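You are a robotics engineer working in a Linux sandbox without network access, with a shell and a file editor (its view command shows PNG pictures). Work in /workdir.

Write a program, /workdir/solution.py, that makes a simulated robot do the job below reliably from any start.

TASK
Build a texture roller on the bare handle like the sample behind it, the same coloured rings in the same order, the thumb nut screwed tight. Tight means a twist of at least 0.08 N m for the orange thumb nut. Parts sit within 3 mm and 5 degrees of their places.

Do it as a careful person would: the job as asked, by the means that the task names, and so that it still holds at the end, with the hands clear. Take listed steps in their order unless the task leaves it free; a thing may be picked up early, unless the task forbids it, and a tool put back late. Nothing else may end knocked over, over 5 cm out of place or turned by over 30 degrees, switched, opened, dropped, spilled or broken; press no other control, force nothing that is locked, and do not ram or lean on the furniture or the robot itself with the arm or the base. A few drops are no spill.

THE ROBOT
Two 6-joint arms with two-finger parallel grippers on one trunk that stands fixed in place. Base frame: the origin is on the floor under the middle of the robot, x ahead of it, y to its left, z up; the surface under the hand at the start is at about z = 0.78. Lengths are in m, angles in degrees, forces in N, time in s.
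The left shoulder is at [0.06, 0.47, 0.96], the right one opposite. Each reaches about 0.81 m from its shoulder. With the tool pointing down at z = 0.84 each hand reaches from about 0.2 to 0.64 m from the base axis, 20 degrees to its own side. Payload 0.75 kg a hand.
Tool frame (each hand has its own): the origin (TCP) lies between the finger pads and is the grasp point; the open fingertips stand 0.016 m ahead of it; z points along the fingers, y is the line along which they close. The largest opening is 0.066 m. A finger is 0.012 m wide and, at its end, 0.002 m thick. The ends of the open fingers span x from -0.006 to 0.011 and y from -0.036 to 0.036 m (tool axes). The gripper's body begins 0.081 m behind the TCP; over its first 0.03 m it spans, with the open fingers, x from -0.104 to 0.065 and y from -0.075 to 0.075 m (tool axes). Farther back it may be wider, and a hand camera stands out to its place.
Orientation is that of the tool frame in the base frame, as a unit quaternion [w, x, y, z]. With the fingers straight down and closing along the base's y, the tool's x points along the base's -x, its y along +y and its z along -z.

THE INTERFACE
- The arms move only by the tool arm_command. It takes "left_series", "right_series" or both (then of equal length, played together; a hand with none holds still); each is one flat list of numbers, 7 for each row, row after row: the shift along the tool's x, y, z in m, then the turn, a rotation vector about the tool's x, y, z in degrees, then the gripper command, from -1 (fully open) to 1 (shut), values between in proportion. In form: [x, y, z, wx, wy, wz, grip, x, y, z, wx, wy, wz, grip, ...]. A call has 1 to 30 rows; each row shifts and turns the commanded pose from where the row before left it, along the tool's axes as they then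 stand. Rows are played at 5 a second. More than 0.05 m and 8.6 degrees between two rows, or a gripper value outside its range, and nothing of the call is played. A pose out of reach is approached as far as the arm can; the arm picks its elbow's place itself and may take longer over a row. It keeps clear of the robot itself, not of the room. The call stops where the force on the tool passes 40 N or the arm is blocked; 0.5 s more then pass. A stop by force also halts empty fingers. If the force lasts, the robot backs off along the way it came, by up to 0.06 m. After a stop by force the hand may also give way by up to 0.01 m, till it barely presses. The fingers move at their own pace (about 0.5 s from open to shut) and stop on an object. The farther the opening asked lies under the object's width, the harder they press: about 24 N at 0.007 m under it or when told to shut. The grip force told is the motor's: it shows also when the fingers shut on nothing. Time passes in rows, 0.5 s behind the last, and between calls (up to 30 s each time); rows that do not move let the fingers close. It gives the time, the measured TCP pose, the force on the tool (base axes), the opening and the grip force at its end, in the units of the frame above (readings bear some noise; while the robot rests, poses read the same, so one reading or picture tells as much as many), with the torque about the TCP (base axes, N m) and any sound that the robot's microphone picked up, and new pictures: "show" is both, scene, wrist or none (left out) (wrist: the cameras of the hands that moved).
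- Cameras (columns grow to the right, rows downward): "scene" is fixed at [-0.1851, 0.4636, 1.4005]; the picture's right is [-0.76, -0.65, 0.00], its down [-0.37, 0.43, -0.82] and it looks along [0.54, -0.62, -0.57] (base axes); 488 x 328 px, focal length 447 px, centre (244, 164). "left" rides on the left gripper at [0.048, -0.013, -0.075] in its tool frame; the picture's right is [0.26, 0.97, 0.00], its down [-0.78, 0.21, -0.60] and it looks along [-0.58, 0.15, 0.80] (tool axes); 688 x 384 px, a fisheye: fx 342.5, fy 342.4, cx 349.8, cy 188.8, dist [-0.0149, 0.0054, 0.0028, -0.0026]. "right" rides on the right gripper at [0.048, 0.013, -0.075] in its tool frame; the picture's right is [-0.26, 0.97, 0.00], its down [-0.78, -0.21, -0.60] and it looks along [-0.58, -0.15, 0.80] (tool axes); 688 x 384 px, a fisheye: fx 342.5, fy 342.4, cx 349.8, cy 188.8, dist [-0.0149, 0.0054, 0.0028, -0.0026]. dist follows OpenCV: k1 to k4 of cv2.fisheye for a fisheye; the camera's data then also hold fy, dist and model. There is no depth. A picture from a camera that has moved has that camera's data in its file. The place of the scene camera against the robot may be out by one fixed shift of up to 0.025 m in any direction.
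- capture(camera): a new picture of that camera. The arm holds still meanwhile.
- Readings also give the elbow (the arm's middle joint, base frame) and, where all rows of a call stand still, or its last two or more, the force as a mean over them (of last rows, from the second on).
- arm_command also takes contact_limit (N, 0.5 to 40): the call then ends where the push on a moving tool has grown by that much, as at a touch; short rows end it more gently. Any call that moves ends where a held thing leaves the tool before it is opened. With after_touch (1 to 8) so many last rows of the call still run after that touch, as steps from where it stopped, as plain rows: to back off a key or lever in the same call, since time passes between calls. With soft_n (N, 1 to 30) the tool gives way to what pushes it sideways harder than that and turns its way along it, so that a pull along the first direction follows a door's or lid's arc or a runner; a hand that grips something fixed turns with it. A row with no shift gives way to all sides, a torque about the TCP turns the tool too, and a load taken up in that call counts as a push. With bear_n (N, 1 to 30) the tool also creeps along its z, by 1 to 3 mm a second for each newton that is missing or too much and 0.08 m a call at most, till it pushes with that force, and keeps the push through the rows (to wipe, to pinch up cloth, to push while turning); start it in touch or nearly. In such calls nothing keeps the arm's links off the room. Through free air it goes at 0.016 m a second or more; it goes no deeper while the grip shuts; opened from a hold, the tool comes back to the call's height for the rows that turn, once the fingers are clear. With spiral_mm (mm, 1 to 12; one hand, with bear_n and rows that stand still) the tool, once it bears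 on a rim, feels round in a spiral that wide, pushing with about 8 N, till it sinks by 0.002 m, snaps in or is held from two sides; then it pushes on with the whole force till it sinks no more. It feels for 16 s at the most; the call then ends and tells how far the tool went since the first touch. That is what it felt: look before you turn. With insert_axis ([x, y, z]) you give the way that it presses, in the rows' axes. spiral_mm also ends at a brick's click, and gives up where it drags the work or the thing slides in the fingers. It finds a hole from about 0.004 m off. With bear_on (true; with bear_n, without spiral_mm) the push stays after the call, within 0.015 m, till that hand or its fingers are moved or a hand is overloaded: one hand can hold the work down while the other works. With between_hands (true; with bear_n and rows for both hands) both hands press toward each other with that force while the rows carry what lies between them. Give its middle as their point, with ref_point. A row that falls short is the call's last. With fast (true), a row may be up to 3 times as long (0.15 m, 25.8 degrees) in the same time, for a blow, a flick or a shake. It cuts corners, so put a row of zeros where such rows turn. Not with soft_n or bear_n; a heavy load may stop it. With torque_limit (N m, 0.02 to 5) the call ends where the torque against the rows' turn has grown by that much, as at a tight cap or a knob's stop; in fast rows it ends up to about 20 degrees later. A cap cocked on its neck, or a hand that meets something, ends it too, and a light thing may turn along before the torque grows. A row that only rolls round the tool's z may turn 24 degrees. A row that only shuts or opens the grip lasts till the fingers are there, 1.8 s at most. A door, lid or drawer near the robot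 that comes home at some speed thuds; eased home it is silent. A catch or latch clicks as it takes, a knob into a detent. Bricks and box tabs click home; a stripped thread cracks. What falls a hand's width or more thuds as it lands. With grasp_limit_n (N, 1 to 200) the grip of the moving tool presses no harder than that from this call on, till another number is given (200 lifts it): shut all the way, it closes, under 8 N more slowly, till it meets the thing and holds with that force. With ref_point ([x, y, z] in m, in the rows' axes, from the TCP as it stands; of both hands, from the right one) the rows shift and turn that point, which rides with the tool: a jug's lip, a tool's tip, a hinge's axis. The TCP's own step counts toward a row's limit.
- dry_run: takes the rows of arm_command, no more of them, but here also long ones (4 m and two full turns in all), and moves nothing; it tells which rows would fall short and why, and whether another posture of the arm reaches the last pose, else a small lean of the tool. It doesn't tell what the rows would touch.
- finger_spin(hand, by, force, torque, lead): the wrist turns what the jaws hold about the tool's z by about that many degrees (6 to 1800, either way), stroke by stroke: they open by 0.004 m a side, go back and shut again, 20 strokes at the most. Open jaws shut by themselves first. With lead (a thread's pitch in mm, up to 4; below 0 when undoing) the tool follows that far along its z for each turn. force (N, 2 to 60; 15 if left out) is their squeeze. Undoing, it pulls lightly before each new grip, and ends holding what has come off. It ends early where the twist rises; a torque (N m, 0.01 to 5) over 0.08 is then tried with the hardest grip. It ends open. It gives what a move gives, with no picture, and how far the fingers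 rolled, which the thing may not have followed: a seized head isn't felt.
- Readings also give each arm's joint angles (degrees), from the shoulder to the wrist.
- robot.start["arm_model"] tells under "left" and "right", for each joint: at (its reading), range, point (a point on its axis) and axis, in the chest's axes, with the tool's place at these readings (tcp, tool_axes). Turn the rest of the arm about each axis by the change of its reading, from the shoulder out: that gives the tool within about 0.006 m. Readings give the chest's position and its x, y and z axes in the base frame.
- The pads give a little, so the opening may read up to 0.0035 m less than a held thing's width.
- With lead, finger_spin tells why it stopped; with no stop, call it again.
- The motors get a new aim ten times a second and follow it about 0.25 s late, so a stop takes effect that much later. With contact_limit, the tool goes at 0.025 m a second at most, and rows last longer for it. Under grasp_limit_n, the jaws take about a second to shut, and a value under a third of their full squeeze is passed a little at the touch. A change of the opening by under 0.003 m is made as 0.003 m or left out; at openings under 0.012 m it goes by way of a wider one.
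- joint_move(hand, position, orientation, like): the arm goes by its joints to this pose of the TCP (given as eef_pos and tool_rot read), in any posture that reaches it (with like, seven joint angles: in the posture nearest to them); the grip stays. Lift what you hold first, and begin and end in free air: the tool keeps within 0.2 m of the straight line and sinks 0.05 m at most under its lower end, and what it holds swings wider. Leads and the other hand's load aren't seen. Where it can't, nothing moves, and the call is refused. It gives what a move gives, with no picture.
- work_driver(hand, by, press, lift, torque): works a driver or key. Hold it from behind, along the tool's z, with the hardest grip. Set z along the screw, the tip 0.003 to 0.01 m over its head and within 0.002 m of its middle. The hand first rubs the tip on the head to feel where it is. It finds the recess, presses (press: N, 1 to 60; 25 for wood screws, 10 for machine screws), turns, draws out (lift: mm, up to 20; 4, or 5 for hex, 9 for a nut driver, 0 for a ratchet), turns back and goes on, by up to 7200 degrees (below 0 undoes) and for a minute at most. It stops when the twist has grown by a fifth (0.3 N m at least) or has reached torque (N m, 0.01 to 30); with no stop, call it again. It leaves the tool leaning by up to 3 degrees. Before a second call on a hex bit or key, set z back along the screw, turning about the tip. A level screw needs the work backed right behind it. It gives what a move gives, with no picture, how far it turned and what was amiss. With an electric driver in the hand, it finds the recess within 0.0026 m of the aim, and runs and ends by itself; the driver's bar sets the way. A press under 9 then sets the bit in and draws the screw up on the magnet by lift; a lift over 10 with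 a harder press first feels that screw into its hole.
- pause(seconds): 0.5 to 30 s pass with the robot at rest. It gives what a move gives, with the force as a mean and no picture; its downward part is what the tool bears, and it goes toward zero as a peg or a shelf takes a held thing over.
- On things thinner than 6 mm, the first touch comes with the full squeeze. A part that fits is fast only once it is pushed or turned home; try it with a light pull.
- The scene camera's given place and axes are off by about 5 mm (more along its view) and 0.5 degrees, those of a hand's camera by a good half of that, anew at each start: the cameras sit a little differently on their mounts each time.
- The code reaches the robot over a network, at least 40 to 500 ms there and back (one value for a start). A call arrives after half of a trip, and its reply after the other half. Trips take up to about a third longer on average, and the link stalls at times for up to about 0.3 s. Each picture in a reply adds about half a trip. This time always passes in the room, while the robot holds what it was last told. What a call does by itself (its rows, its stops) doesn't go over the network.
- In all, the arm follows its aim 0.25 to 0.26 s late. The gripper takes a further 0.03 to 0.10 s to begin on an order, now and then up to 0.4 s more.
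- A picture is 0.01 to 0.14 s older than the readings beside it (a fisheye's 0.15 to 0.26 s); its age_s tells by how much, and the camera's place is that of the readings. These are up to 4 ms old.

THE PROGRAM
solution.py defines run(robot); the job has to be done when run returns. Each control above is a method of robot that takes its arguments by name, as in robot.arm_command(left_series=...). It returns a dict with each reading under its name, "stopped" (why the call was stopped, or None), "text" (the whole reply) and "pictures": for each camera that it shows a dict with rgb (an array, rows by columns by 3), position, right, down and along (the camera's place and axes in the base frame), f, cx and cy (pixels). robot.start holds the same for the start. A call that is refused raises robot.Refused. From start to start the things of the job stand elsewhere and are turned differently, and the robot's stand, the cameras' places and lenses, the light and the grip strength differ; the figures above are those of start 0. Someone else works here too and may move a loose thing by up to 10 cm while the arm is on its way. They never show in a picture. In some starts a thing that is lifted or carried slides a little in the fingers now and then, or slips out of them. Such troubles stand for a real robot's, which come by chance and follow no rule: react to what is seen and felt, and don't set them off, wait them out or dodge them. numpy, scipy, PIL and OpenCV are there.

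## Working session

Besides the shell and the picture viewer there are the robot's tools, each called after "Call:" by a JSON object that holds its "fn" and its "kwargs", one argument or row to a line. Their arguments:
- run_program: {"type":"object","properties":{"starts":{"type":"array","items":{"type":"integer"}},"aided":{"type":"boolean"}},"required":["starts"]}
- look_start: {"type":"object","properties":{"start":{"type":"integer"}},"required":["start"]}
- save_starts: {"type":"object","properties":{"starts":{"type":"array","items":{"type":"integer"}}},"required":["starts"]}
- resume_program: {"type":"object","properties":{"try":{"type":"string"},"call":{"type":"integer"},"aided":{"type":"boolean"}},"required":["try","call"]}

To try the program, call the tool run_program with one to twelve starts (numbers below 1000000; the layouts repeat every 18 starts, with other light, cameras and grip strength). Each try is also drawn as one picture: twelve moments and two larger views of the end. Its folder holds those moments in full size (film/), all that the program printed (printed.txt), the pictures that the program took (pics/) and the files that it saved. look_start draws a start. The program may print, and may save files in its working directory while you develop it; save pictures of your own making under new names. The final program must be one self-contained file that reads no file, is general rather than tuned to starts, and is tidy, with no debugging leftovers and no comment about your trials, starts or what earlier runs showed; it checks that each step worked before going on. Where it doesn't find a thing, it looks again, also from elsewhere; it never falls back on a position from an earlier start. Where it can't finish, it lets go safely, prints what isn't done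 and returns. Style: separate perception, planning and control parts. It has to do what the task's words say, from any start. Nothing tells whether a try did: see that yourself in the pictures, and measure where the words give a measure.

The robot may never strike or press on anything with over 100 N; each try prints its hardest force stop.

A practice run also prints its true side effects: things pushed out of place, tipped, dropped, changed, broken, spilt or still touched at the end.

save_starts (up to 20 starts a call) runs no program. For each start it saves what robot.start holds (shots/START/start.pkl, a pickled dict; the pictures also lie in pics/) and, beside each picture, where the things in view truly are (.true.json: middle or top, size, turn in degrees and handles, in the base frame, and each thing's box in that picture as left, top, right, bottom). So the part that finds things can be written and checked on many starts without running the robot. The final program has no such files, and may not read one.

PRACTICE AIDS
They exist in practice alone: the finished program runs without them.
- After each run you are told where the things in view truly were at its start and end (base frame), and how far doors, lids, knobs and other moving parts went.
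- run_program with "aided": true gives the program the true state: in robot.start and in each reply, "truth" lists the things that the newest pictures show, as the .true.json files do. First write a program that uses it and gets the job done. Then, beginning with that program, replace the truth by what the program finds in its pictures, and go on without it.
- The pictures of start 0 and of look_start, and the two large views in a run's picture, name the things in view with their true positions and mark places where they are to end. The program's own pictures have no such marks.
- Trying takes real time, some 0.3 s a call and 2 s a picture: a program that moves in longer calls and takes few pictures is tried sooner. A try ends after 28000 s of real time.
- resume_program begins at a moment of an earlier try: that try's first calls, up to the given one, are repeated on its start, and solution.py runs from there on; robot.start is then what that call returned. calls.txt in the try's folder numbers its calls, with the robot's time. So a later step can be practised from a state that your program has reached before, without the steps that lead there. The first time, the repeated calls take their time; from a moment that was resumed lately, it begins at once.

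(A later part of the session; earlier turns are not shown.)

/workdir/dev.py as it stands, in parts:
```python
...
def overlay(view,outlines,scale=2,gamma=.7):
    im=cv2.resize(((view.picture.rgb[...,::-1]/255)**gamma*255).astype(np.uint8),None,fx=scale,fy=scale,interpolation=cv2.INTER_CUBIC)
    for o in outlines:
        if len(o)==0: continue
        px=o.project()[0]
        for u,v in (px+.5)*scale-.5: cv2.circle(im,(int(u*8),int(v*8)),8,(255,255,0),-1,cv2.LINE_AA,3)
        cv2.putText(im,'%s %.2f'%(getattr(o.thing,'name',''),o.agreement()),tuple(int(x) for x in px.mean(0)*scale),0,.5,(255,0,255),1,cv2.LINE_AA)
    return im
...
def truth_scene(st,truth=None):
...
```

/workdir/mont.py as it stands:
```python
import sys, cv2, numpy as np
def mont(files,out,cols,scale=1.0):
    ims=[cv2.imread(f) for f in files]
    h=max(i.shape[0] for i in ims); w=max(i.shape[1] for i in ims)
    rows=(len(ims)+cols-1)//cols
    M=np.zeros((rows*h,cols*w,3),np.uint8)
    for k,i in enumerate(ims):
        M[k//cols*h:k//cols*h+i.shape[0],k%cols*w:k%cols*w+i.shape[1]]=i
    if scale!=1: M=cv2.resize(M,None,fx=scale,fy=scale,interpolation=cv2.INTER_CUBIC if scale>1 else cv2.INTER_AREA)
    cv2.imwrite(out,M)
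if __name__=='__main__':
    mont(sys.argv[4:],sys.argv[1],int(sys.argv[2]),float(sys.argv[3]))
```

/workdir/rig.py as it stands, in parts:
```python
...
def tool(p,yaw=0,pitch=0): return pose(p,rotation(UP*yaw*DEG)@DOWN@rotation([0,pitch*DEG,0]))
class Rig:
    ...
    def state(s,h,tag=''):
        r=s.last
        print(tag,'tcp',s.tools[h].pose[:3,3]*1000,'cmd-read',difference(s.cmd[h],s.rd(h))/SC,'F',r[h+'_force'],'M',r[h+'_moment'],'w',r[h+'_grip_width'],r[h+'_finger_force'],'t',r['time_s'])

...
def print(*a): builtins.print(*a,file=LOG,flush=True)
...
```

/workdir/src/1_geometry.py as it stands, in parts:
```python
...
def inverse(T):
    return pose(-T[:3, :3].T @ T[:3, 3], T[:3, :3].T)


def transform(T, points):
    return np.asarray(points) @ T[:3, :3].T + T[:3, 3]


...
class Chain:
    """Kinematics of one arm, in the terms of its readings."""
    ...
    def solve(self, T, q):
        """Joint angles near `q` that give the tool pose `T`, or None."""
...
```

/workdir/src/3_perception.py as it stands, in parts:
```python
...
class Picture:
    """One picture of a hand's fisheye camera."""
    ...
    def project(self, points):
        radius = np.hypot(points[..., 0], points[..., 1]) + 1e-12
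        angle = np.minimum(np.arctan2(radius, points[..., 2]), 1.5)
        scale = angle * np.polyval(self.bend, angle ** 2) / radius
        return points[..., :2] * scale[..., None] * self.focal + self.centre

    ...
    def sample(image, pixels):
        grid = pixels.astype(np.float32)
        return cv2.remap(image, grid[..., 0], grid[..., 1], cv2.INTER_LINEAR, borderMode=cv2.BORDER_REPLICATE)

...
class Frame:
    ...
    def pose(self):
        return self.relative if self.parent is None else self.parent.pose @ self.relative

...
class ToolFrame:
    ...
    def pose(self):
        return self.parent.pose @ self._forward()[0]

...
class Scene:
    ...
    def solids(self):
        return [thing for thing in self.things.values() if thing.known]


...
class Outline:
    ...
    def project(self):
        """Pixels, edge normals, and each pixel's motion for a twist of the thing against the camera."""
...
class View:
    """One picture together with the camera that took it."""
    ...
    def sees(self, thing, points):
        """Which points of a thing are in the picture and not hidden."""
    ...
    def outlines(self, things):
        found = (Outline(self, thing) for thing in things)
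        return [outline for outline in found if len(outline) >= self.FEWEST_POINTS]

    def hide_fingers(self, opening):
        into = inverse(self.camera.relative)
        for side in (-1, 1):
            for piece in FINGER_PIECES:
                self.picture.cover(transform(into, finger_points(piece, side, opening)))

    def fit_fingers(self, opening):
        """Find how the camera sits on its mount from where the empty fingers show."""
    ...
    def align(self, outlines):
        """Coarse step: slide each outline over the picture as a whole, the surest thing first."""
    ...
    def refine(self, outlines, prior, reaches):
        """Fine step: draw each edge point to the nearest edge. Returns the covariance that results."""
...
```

```bash
cd /workdir; ls shots | tr '\n' ' '; ls shots/0 shots/0/pics; cat > t7.py <<'EOF'
from dev import *
import json
for s in range(18):
    st=pickle.load(open(f'shots/{s}/start.pkl','rb'))
    tr={}
    for f in glob.glob(f'shots/{s}/pics/*.true.json'):
        j=json.load(open(f))
        for t in (j if isinstance(j,list) else j.get('things',j)): tr[t['name']]=t
    b=np.array(tr['roller board']['centre'][:2]);L=np.array([.06,.47]);Rr=np.array([.06,-.47])
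    P=dict(axle=b+[-.05,.04],core=tr.get('square core',{}).get('centre'),disc=b+[.05,-.232],washer=b+[-.045,-.168],nut=tr.get('orange thumb nut',{}).get('centre'),black=b+[.078,.228],yellow=b+[.078,.148])
    print(s,b,' '.join('%s %s L%.2f R%.2f'%(k,'' if k not in('core','nut') else np.round((np.array(p[:2])-b)*1000).astype(int),np.linalg.norm(p[:2]-L),np.linalg.norm(p[:2]-Rr)) for k,p in P.items() if p is not None))
EOF
python t7.py
```

```text
0 1 10 11 12 13 14 15 16 17 2 3 4 5 6 7 8 9 shots/0:
pics
start.pkl

shots/0/pics:
000_left.json
000_left.png
000_left.true.json
000_right.json
000_right.png
000_right.true.json
000_scene.json
000_scene.png
000_scene.true.json
0 [ 0.37 -0.03] axle  L0.52 R0.55 core [-102 -121] L0.65 R0.38 disc  L0.81 R0.42 washer  L0.71 R0.38 nut [ -19 -371] L0.91 R0.30 black  L0.47 R0.78 yellow  L0.52 R0.71
1 [0.42 0.07] axle  L0.47 R0.66 core [ -48 -360] L0.82 R0.36 disc  L0.75 R0.51 washer  L0.64 R0.49 nut [ -40 -266] L0.73 R0.42 black  L0.47 R0.89 yellow  L0.50 R0.82
2 [ 0.42 -0.03] axle  L0.55 R0.57 core [-103  -16] L0.57 R0.50 disc  L0.83 R0.46 washer  L0.73 R0.42 nut [ -25 -249] L0.82 R0.39 black  L0.51 R0.80 yellow  L0.56 R0.74
3 [ 0.37 -0.07] axle  L0.57 R0.51 core [-108   45] L0.54 R0.48 disc  L0.86 R0.39 washer  L0.76 R0.35 nut [  19 -304] L0.91 R0.34 black  L0.50 R0.73 yellow  L0.55 R0.67
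4 [0.52 0.07] axle  L0.54 R0.71 core [ -99 -295] L0.78 R0.44 disc  L0.81 R0.60 washer  L0.70 R0.56 nut [ -33 -343] L0.85 R0.47 black  L0.56 R0.94 yellow  L0.59 R0.88
5 [0.52 0.03] axle  L0.57 R0.67 core [  37 -329] L0.92 R0.52 disc  L0.85 R0.57 washer  L0.74 R0.53 nut [ -94 -355] L0.88 R0.39 black  L0.58 R0.90 yellow  L0.61 R0.84
6 [ 0.37 -0.03] axle  L0.52 R0.55 core [ -26 -221] L0.77 R0.36 disc  L0.81 R0.42 washer  L0.71 R0.38 nut [   7 -299] L0.85 R0.35 black  L0.47 R0.78 yellow  L0.52 R0.71
7 [0.47 0.03] axle  L0.54 R0.64 core [-105 -225] L0.74 R0.41 disc  L0.82 R0.53 washer  L0.71 R0.49 nut [  78 -300] L0.89 R0.52 black  L0.53 R0.87 yellow  L0.57 R0.81
8 [0.37 0.07] axle  L0.44 R0.64 core [-101  -40] L0.48 R0.55 disc  L0.72 R0.48 washer  L0.62 R0.46 nut [ -27 -250] L0.70 R0.41 black  L0.42 R0.86 yellow  L0.46 R0.79
9 [0.37 0.03] axle  L0.48 R0.59 core [ -80 -255] L0.74 R0.33 disc  L0.77 R0.44 washer  L0.67 R0.42 nut [  53 -330] L0.85 R0.40 black  L0.44 R0.82 yellow  L0.49 R0.75
10 [ 0.37 -0.03] axle  L0.52 R0.55 core [18 20] L0.58 R0.57 disc  L0.81 R0.42 washer  L0.71 R0.38 nut [ -27 -313] L0.86 R0.31 black  L0.47 R0.78 yellow  L0.52 R0.71
11 [0.52 0.12] axle  L0.51 R0.75 core [-102 -220] L0.67 R0.52 disc  L0.77 R0.62 washer  L0.66 R0.59 nut [ -53 -360] L0.81 R0.47 black  L0.55 R0.98 yellow  L0.57 R0.92
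12 [0.47 0.03] axle  L0.54 R0.64 core [ -76 -334] L0.85 R0.37 disc  L0.82 R0.53 washer  L0.71 R0.49 nut [ -45 -232] L0.77 R0.45 black  L0.53 R0.87 yellow  L0.57 R0.81
13 [0.47 0.07] axle  L0.50 R0.69 core [-115 -142] L0.61 R0.50 disc  L0.78 R0.55 washer  L0.67 R0.52 nut [  59 -302] L0.84 R0.53 black  L0.51 R0.91 yellow  L0.55 R0.85
14 [0.52 0.03] axle  L0.57 R0.67 core [  6 -22] L0.66 R0.66 disc  L0.85 R0.57 washer  L0.74 R0.53 nut [ -34 -269] L0.83 R0.48 black  L0.58 R0.90 yellow  L0.61 R0.84
15 [0.47 0.07] axle  L0.50 R0.69 core [  84 -158] L0.74 R0.63 disc  L0.78 R0.55 washer  L0.67 R0.52 nut [ -45 -232] L0.72 R0.48 black  L0.51 R0.91 yellow  L0.55 R0.85
16 [0.37 0.07] axle  L0.44 R0.64 core [-115 -218] L0.64 R0.38 disc  L0.72 R0.48 washer  L0.62 R0.46 nut [  26 -296] L0.77 R0.42 black  L0.42 R0.86 yellow  L0.46 R0.79
17 [ 0.47 -0.03] axle  L0.58 R0.60 core [19 20] L0.64 R0.63 disc  L0.86 R0.51 washer  L0.76 R0.46 nut [  28 -320] L0.92 R0.45 black  L0.55 R0.83 yellow  L0.60 R0.77
```

```bash
cd /workdir; python mont.py v/m.jpg 3 0.75 shots/{0,4,11,12,14,17}/pics/000_{left,right}.png; python - <<'EOF'
import pickle,numpy as np
for s in (0,4,11,12,14,17):
    st=pickle.load(open(f'/workdir/shots/{s}/start.pkl','rb'));print(s,st['left_eef_pos'],st['right_eef_pos'])
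print(st['arm_model']['right']);print(st['text']);print({k:(v if k!='rgb' else v.shape) for k,v in st['pictures']['right'].items()})
EOF
```

```text
0 [0.2871, 0.0242, 1.0473] [0.3147, -0.2749, 1.114]
4 [0.3334, 0.1157, 1.0024] [0.3283, -0.1288, 1.0031]
11 [0.328, 0.131, 1.0531] [0.3271, -0.1313, 1.0025]
12 [0.282, 0.0635, 1.0512] [0.3189, -0.151, 1.0349]
14 [0.33, 0.1255, 1.0495] [0.3259, -0.1355, 1.0377]
17 [0.334, 0.1125, 1.0523] [0.4227, -0.3093, 1.0626]
{'at': [23.84, 7.85, 0.0, 79.64, 0.1, 93.34, 23.74], 'range': [[-175.0, 175.0], [-104.0, 70.0], [0.0, 0.0], [2.0, 178.0], [-175.0, 175.0], [-105.0, 126.0], [-175.0, 175.0]], 'point': [[0.06, -0.47, -0.0481], [0.06, -0.47, 0.0], [0.06, -0.47, 0.0], [0.1514, -0.4296, 0.2891], [0.3342, -0.3488, 0.2978], [0.4255, -0.3084, 0.3022], [0.4241, -0.3089, 0.1975]], 'axis': [[0.0, 0.0, 1.0], [-0.4043, 0.9146, 0.0], [0.0, 0.0, 0.0], [-0.4043, 0.9146, 0.0], [0.9138, 0.4039, 0.0439], [-0.4043, 0.9146, 0.0018], [-0.014, -0.0042, -0.9999]], 'slides': [False, False, False, False, False, False, False], 'tcp': [0.4228, -0.3093, 0.1025], 'tool_axes': [[-0.9999, -0.0011, 0.0132], [-0.0011, 1.0, -0.0042], [-0.0132, -0.0042, -0.9999]]}
time_s: 0.0
left_eef_pos: [0.334, 0.1125, 1.0523]
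left_tool_rot: [-0.005, 0.003, 1.0, 0.005]
left_force: [0.0, -0.4, -0.4]
left_moment: [0.02, 0.03, 0.01]
left_grip_width: 0.0661
left_finger_force: 0.1
left_joint angles: [52.4, 19.1, 0.0, 65.5, 0.2, 96.3, 52.1]
left_elbow: [0.1541, 0.3469, 1.2242]
right_eef_pos: [0.4227, -0.3093, 1.0626]
right_tool_rot: [-0.007, -0.001, 1.0, -0.002]
right_force: [-0.8, -0.1, -0.2]
right_moment: [0.02, -0.01, 0.0]
right_grip_width: 0.0661
right_finger_force: 0.1
right_joint angles: [23.8, 7.8, 0.0, 79.6, 0.1, 93.3, 23.7]
right_elbow: [0.151, -0.4302, 1.249]
chest position: [-0.0, -0.0001, 0.9601]
chest axes: [[1.0, 0.0, 0.0], [0.0, 1.0, 0.0], [0.0, 0.0, 1.0]]
{'position': array([ 0.3755, -0.2962,  1.1382]), 'right': array([ 0.2549,  0.9669, -0.0084]), 'down': array([ 0.7835, -0.2014,  0.5878]), 'along': array([ 0.5667, -0.1564, -0.8089]), 'f': 342.5, 'cx': 349.8, 'cy': 188.8, 'fy': 342.4, 'dist': array([-0.0149,  0.0054,  0.0028, -0.0026]), 'model': 'fisheye', 'age_s': 0.165, 'rgb': (384, 688, 3)}
```

View /workdir/v/m.jpg

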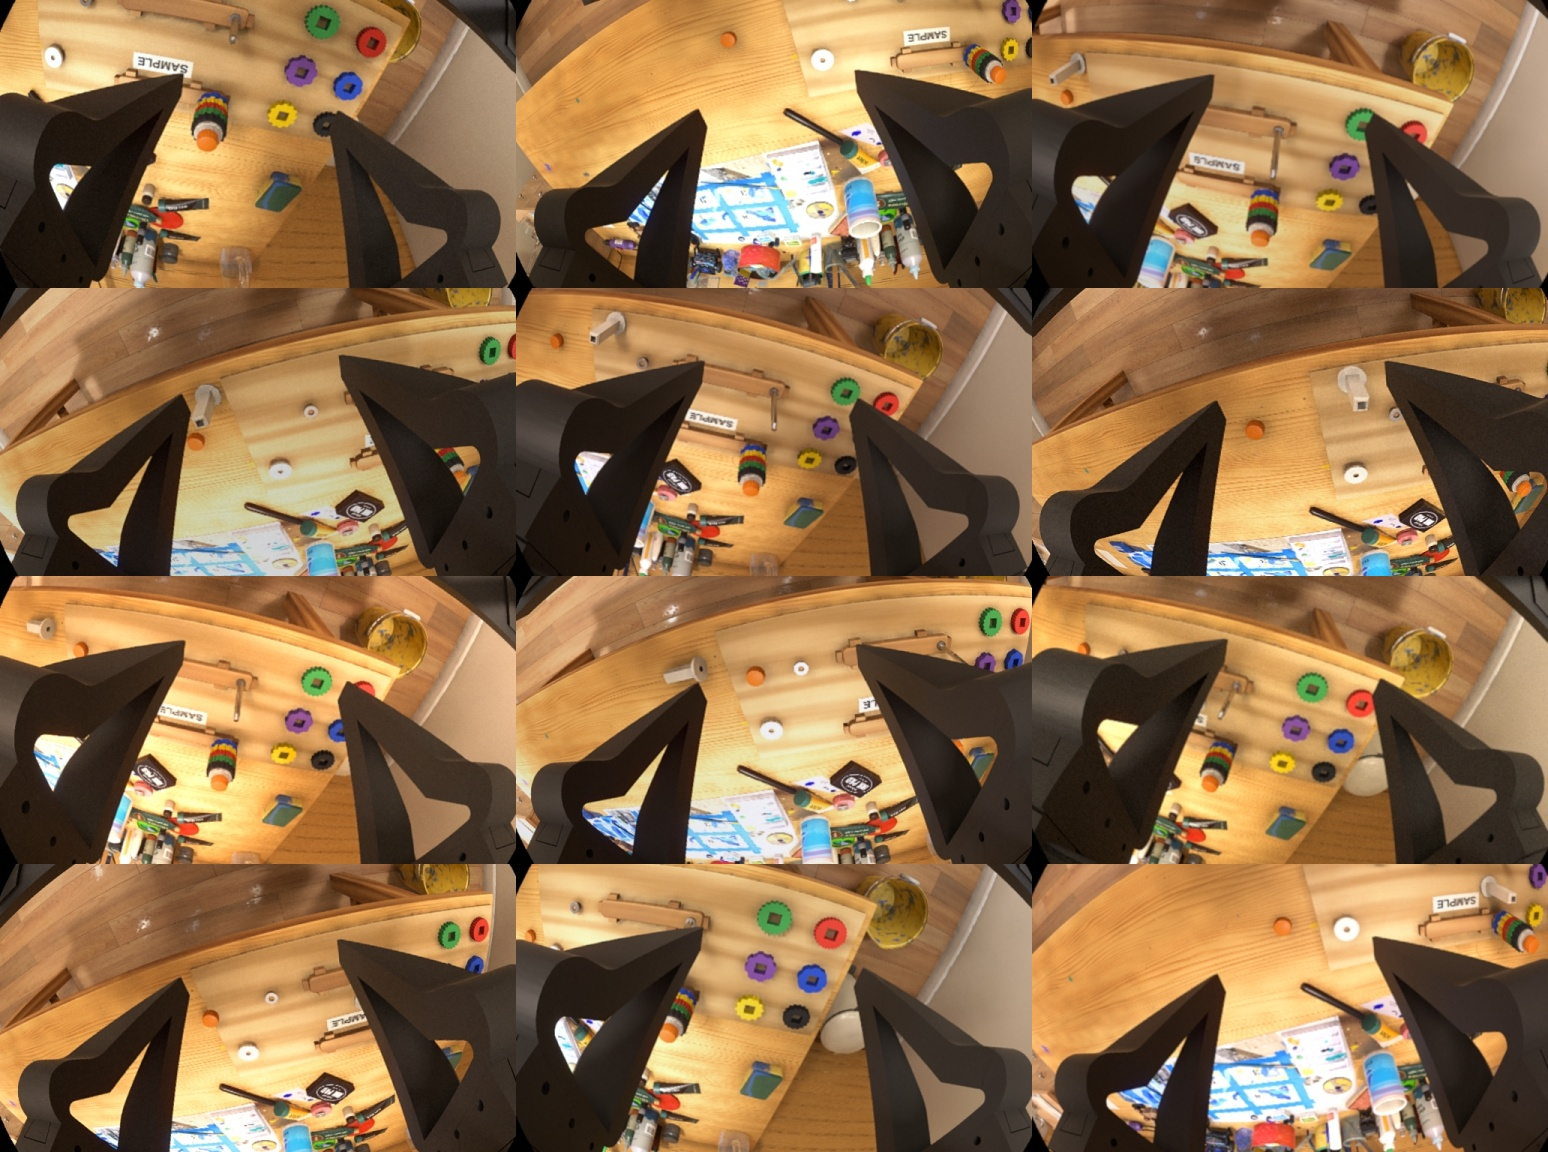

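```bash
cd /workdir; cat > t8.py <<'EOF'
from dev import *
import json
def truth_of(s):
    tr={}
    for f in glob.glob(f'shots/{s}/pics/*.true.json'):
        j=json.load(open(f))
        for t in (j if isinstance(j,list) else j.get('things',j)): tr[t['name']]=t
    return list(tr.values())
if __name__=='__main__':
  rows=[]
  for s in range(18):
    st=pickle.load(open(f'shots/{s}/start.pkl','rb'))
    try: sc,tools,cams=truth_scene(st,truth_of(s))
    except KeyError as e: print(s,'missing',e);continue
    if s==12: sc.things['core'].local=None
    for h in HANDS:
        v=View(sc,cams[h],Picture(st['pictures'][h]));v.fit_fingers(st[h+'_grip_width']);v.hide_fingers(st[h+'_grip_width'])
        prior=sc.state.copy();th=sc.solids()
        v.align(v.outlines(th));v.align(v.outlines(th));v.refine(v.outlines(th),prior,(4,3,3));o=v.outlines(th);sc.cov=v.refine(o,prior,(2,2,1.5))
        cv2.imwrite(f'v/s{s}_{h}.jpg',overlay(v,o,1))
        pic=v.picture;eye=cams[h].pose[:3,3]
        def col(t,P):
            W=transform(t.pose,P[:,:3]);ok=v.sees(t,P[:,:3])&(((eye-W)*(P[:,3:]@t.pose[:3,:3].T)).sum(1)>.25*np.linalg.norm(eye-W,axis=1))
            return ok,pic.sample(pic.soft,pic.project(transform(inverse(cams[h].pose),W))[None])[0]
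        for t in th:
            if len(t.shape.skin):
                ok,c=col(t,t.shape.skin)
                for k in set(t.shape.colours):
                    m=ok&(t.shape.colours==k)
                    if m.sum()>2: rows.append((s,h,t.name,k,c[m]))
        g=np.array([(x,y,0,0,0,1) for x in np.arange(-.11,.115,.02) for y in np.arange(-.26,.265,.02)])
        ok,c=col(sc.things['board'],g);rows.append((s,h,'board','wood',c[ok]))
        g=np.array([(.042+x,-.045+y,0.0003,0,0,1) for x in (-.0105,.0105) for y in np.arange(-.04,.041,.01)])
        ok,c=col(sc.things['label'],g)
        if ok.sum()>2: rows.append((s,h,'label','label',c[ok]))
        g=np.array([(-.045+.007*np.cos(a),-.168+.007*np.sin(a),0.0112,0,0,1) for a in np.arange(12)*.52])
        ok,c=col(sc.things['board'],g)
        if ok.sum()>2: rows.append((s,h,'washer','steel',c[ok]))
  pickle.dump(rows,open('cols.pkl','wb'))
EOF
time python t8.py; python - <<'EOF'
import pickle,numpy as np
rows=pickle.load(open('/workdir/cols.pkl','rb'))
np.set_printoptions(linewidth=200,suppress=True,precision=2)
import collections,cv2
D=collections.defaultdict(list)
for s,h,n,k,c in rows: D[k,n=='sample'].append(np.median(c,0))
for k,v in sorted(D.items()):
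    v=np.array(v);hsv=cv2.cvtColor((v/255).astype(np.float32)[None],cv2.COLOR_RGB2HSV)[0]
    print(k,len(v),'rgb',np.percentile(v,50,0).round(),'H',np.percentile((hsv[:,0]+30)%360-30,[0,50,100]).round(),'S',np.percentile(hsv[:,1],[0,50,100]),'V',np.percentile(hsv[:,2],[0,50,100]))
EOF
```

```text
5 missing 'purple texture ring'
(np.str_('black'), False) 19 rgb [47. 39. 32.] H [11. 26. 44.] S [0.16 0.32 0.59] V [0.09 0.18 0.23]
(np.str_('black'), True) 21 rgb [39. 36. 27.] H [17. 45. 80.] S [0.28 0.34 0.59] V [0.07 0.16 0.24]
(np.str_('blue'), False) 19 rgb [ 50.  59. 132.] H [211. 228. 242.] S [0.24 0.69 0.75] V [0.28 0.52 0.8 ]
(np.str_('blue'), True) 23 rgb [45. 52. 96.] H [229. 237. 260.] S [0.36 0.5  0.61] V [0.18 0.38 0.47]
(np.str_('green'), False) 22 rgb [ 68. 141.  69.] H [ 73. 118. 123.] S [0.41 0.54 0.68] V [0.19 0.55 0.74]
(np.str_('green'), True) 22 rgb [54. 88. 38.] H [ 85.  98. 109.] S [0.53 0.58 0.67] V [0.17 0.35 0.45]
('label', False) 23 rgb [245. 237. 222.] H [25. 39. 90.] S [0.03 0.11 0.23] V [0.86 0.96 1.  ]
(np.str_('orange'), False) 24 rgb [232. 126.  42.] H [24. 27. 31.] S [0.62 0.81 0.91] V [0.45 0.91 1.  ]
(np.str_('orange'), True) 22 rgb [233. 119.  28.] H [25. 26. 29.] S [0.76 0.88 0.91] V [0.45 0.91 1.  ]
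(np.str_('purple'), False) 25 rgb [117.  67. 126.] H [278. 289. 327.] S [0.37 0.46 0.5 ] V [0.31 0.51 0.64]
(np.str_('red'), False) 20 rgb [204.  56.  39.] H [ 4.  6. 15.] S [0.71 0.81 0.9 ] V [0.33 0.8  1.  ]
(np.str_('red'), True) 22 rgb [149.  42.  17.] H [ 9. 12. 18.] S [0.84 0.89 0.94] V [0.28 0.58 0.75]
('steel', False) 22 rgb [180. 155. 141.] H [ 21.  29. 318.] S [0.01 0.2  0.4 ] V [0.3 0.7 1. ]
(np.str_('white'), False) 40 rgb [237. 236. 223.] H [ 14.  38. 238.] S [0.   0.07 0.41] V [0.3  0.95 1.  ]
(np.str_('white'), True) 1 rgb [165. 112.  79.] H [23. 23. 23.] S [0.52 0.52 0.52] V [0.65 0.65 0.65]
('wood', False) 34 rgb [210. 163. 104.] H [30. 33. 36.] S [0.45 0.51 0.57] V [0.41 0.82 0.99]
(np.str_('yellow'), False) 25 rgb [219. 174.  15.] H [40. 48. 52.] S [0.79 0.92 0.96] V [0.46 0.86 1.  ]
(np.str_('yellow'), True) 23 rgb [172. 127.  31.] H [40. 42. 44.] S [0.68 0.8  0.9 ] V [0.36 0.67 0.89]
real	0m14.003s
user	0m26.800s
sys	0m0.135s
```

```bash
cd /workdir; python mont.py v/m.jpg 3 0.8 v/s{1,2,3,6,7,8}_{left,right}.jpg
```

```text
(no output)
```

View /workdir/v/m.jpg

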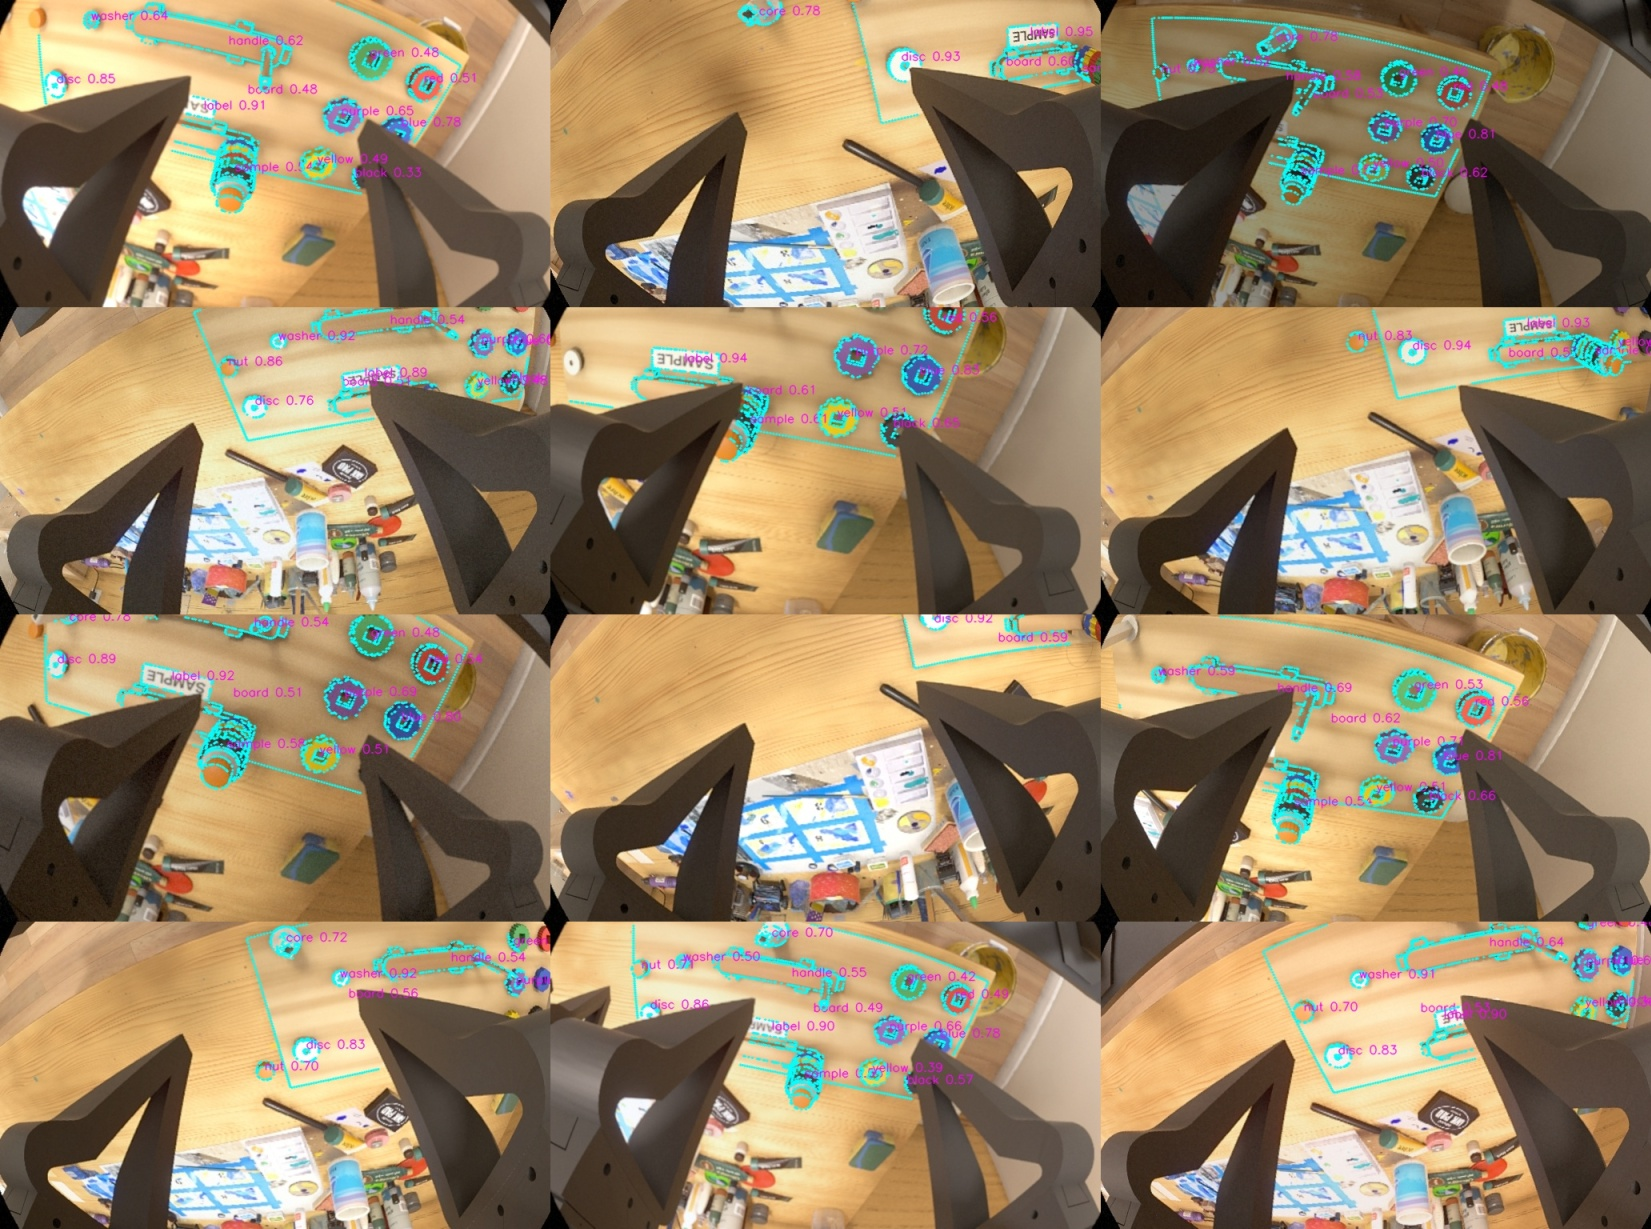

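```bash
cd /workdir; ls runs/008_start0/o0{5,6}*; ls runs/008_start0/pics | tail -8; python mont.py v/m.jpg 2 0.55 runs/008_start0/o050_hover.jpg runs/008_start0/o053_up.jpg runs/008_start0/o058_hover.jpg runs/008_start0/o061_up.jpg runs/008_start0/o066_hover.jpg runs/008_start0/o063_al.jpg
```

```text
runs/008_start0/o050_hover.jpg
runs/008_start0/o051_at.jpg
runs/008_start0/o052_shut.jpg
runs/008_start0/o053_up.jpg
runs/008_start0/o054_over.jpg
runs/008_start0/o055_al.jpg
runs/008_start0/o056_dn.jpg
runs/008_start0/o057_rel.jpg
runs/008_start0/o058_hover.jpg
runs/008_start0/o059_at.jpg
runs/008_start0/o060_shut.jpg
runs/008_start0/o061_up.jpg
runs/008_start0/o062_over.jpg
runs/008_start0/o063_al.jpg
runs/008_start0/o064_dn.jpg
runs/008_start0/o065_rel.jpg
runs/008_start0/o066_hover.jpg
runs/008_start0/o067_at.jpg
runs/008_start0/o068_shut.jpg
runs/008_start0/o069_up.jpg
353_right.json
353_right.png
357_right.json
357_right.png
359_right.json
359_right.png
361_right.json
361_right.png
```

View /workdir/v/m.jpg

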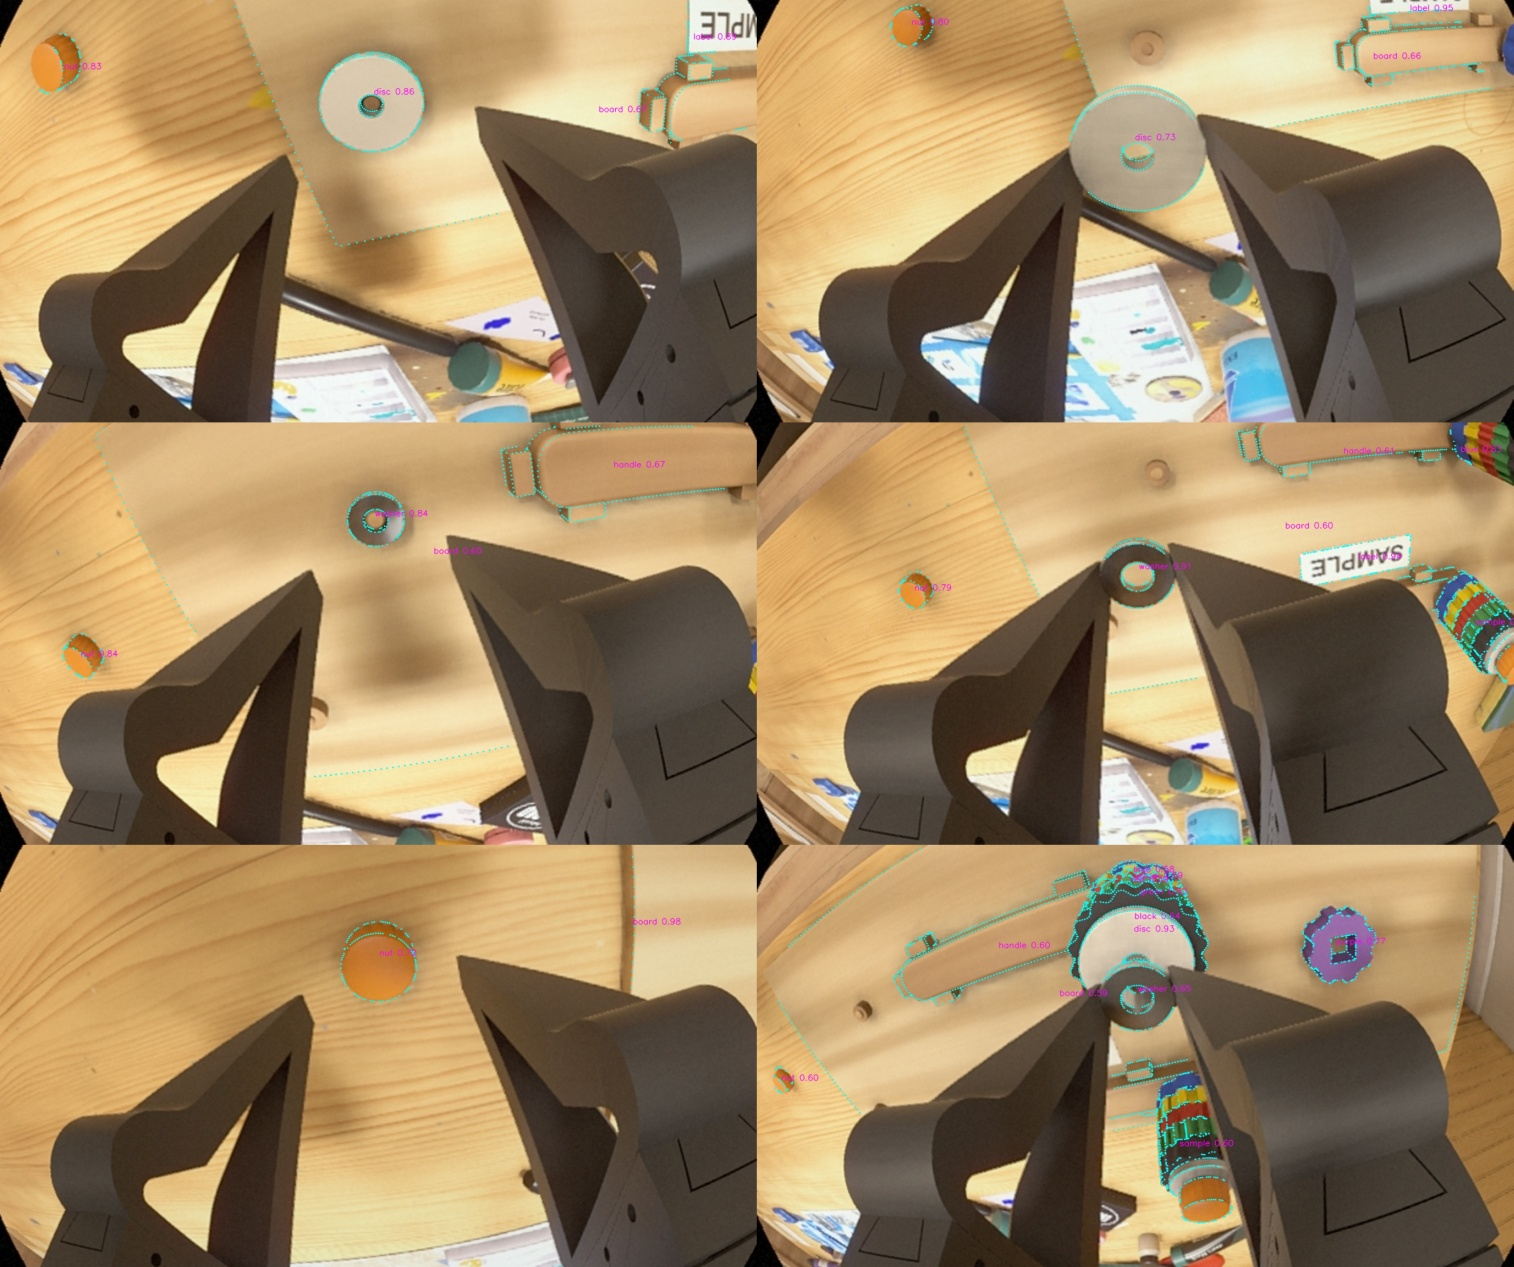

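```bash
cd /workdir; cat > t9.py <<'EOF'
from t8 import *
from rig import tool
import builtins;print=builtins.print
for s in range(18):
    st=pickle.load(open(f'shots/{s}/start.pkl','rb'));tr={t['name']:t for t in truth_of(s)}
    b=np.array(tr['roller board']['centre'][:2]);p=b+[-.05,.04];out=[]
    for h in HANDS:
        ch=Chain(st,h);sh=ch.points[1];az=np.arctan2(p[1]-sh[1],p[0]-sh[0])
        for z in (.904,.925,.952,.98):
            q=ch.solve(tool([*p,z],az/DEG),np.array([az,.5,1.,0,1.5,0]))
            out.append('  --' if q is None else '%4.0f'%(q[2]/DEG))
        out.append(' |')
    print(s,b,*out)
print(ch.points,ch.tool, [t for t in truth_of(12) if t['name']=='square core'])
EOF
python t9.py
```

```text
0 [ 0.37 -0.03]   64   62   58   52  |   52   49   44   36  |
1 [0.42 0.07]   83   81   77   73  |   --   --   --   --  |
2 [ 0.42 -0.03]   52   49   43   36  |   35   30   --   --  |
3 [ 0.37 -0.07]   41   37   29   --  |   71   68   65   60  |
4 [0.52 0.07]   56   53   49   42  |   --   --   --   --  |
5 [0.52 0.03]   35   30   --   --  |   --   --   --   --  |
6 [ 0.37 -0.03]   64   62   58   52  |   52   49   43   36  |
7 [0.47 0.03]   56   53   49   42  |   --   --   --   --  |
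8 [0.37 0.07]   92   90   87   83  |   --   --   --   --  |
9 [0.37 0.03]   80   77   74   70  |   --   --   --   --  |
10 [ 0.37 -0.03]   64   61   57   52  |   52   49   44   36  |
11 [0.52 0.12]   69   67   63   59  |   --   --   --   --  |
12 [0.47 0.03]   56   54   49   42  |   --   --   --   --  |
13 [0.47 0.07]   71   69   65   61  |   --   --   --   --  |
14 [0.52 0.03]   35   30   --   --  |   --   --   --   --  |
15 [0.47 0.07]   71   69   65   61  |   --   --   --   --  |
16 [0.37 0.07]   92   90   87   83  |   --   --   --   --  |
17 [ 0.47 -0.03]   31   24   --   --  |   --   --   --   --  |
[[ 0.06 -0.47  0.91]
 [ 0.06 -0.47  0.96]
 [ 0.15 -0.43  1.25]
 [ 0.33 -0.35  1.26]
 [ 0.43 -0.31  1.26]
 [ 0.42 -0.31  1.16]] [[-1.   -0.   -0.01  0.42]
 [-0.    1.   -0.   -0.31]
 [ 0.01 -0.   -1.    1.06]
 [ 0.    0.    0.    1.  ]] [{'name': 'square core', 'centre': [0.392, -0.309, 0.793], 'size': [0.036, 0.036, 0.065], 'yaw': -88.0, 'tilt': 100, 'foot_top_z': [0.77, 0.816], 'box': [30, 47, 78, 94]}]
```

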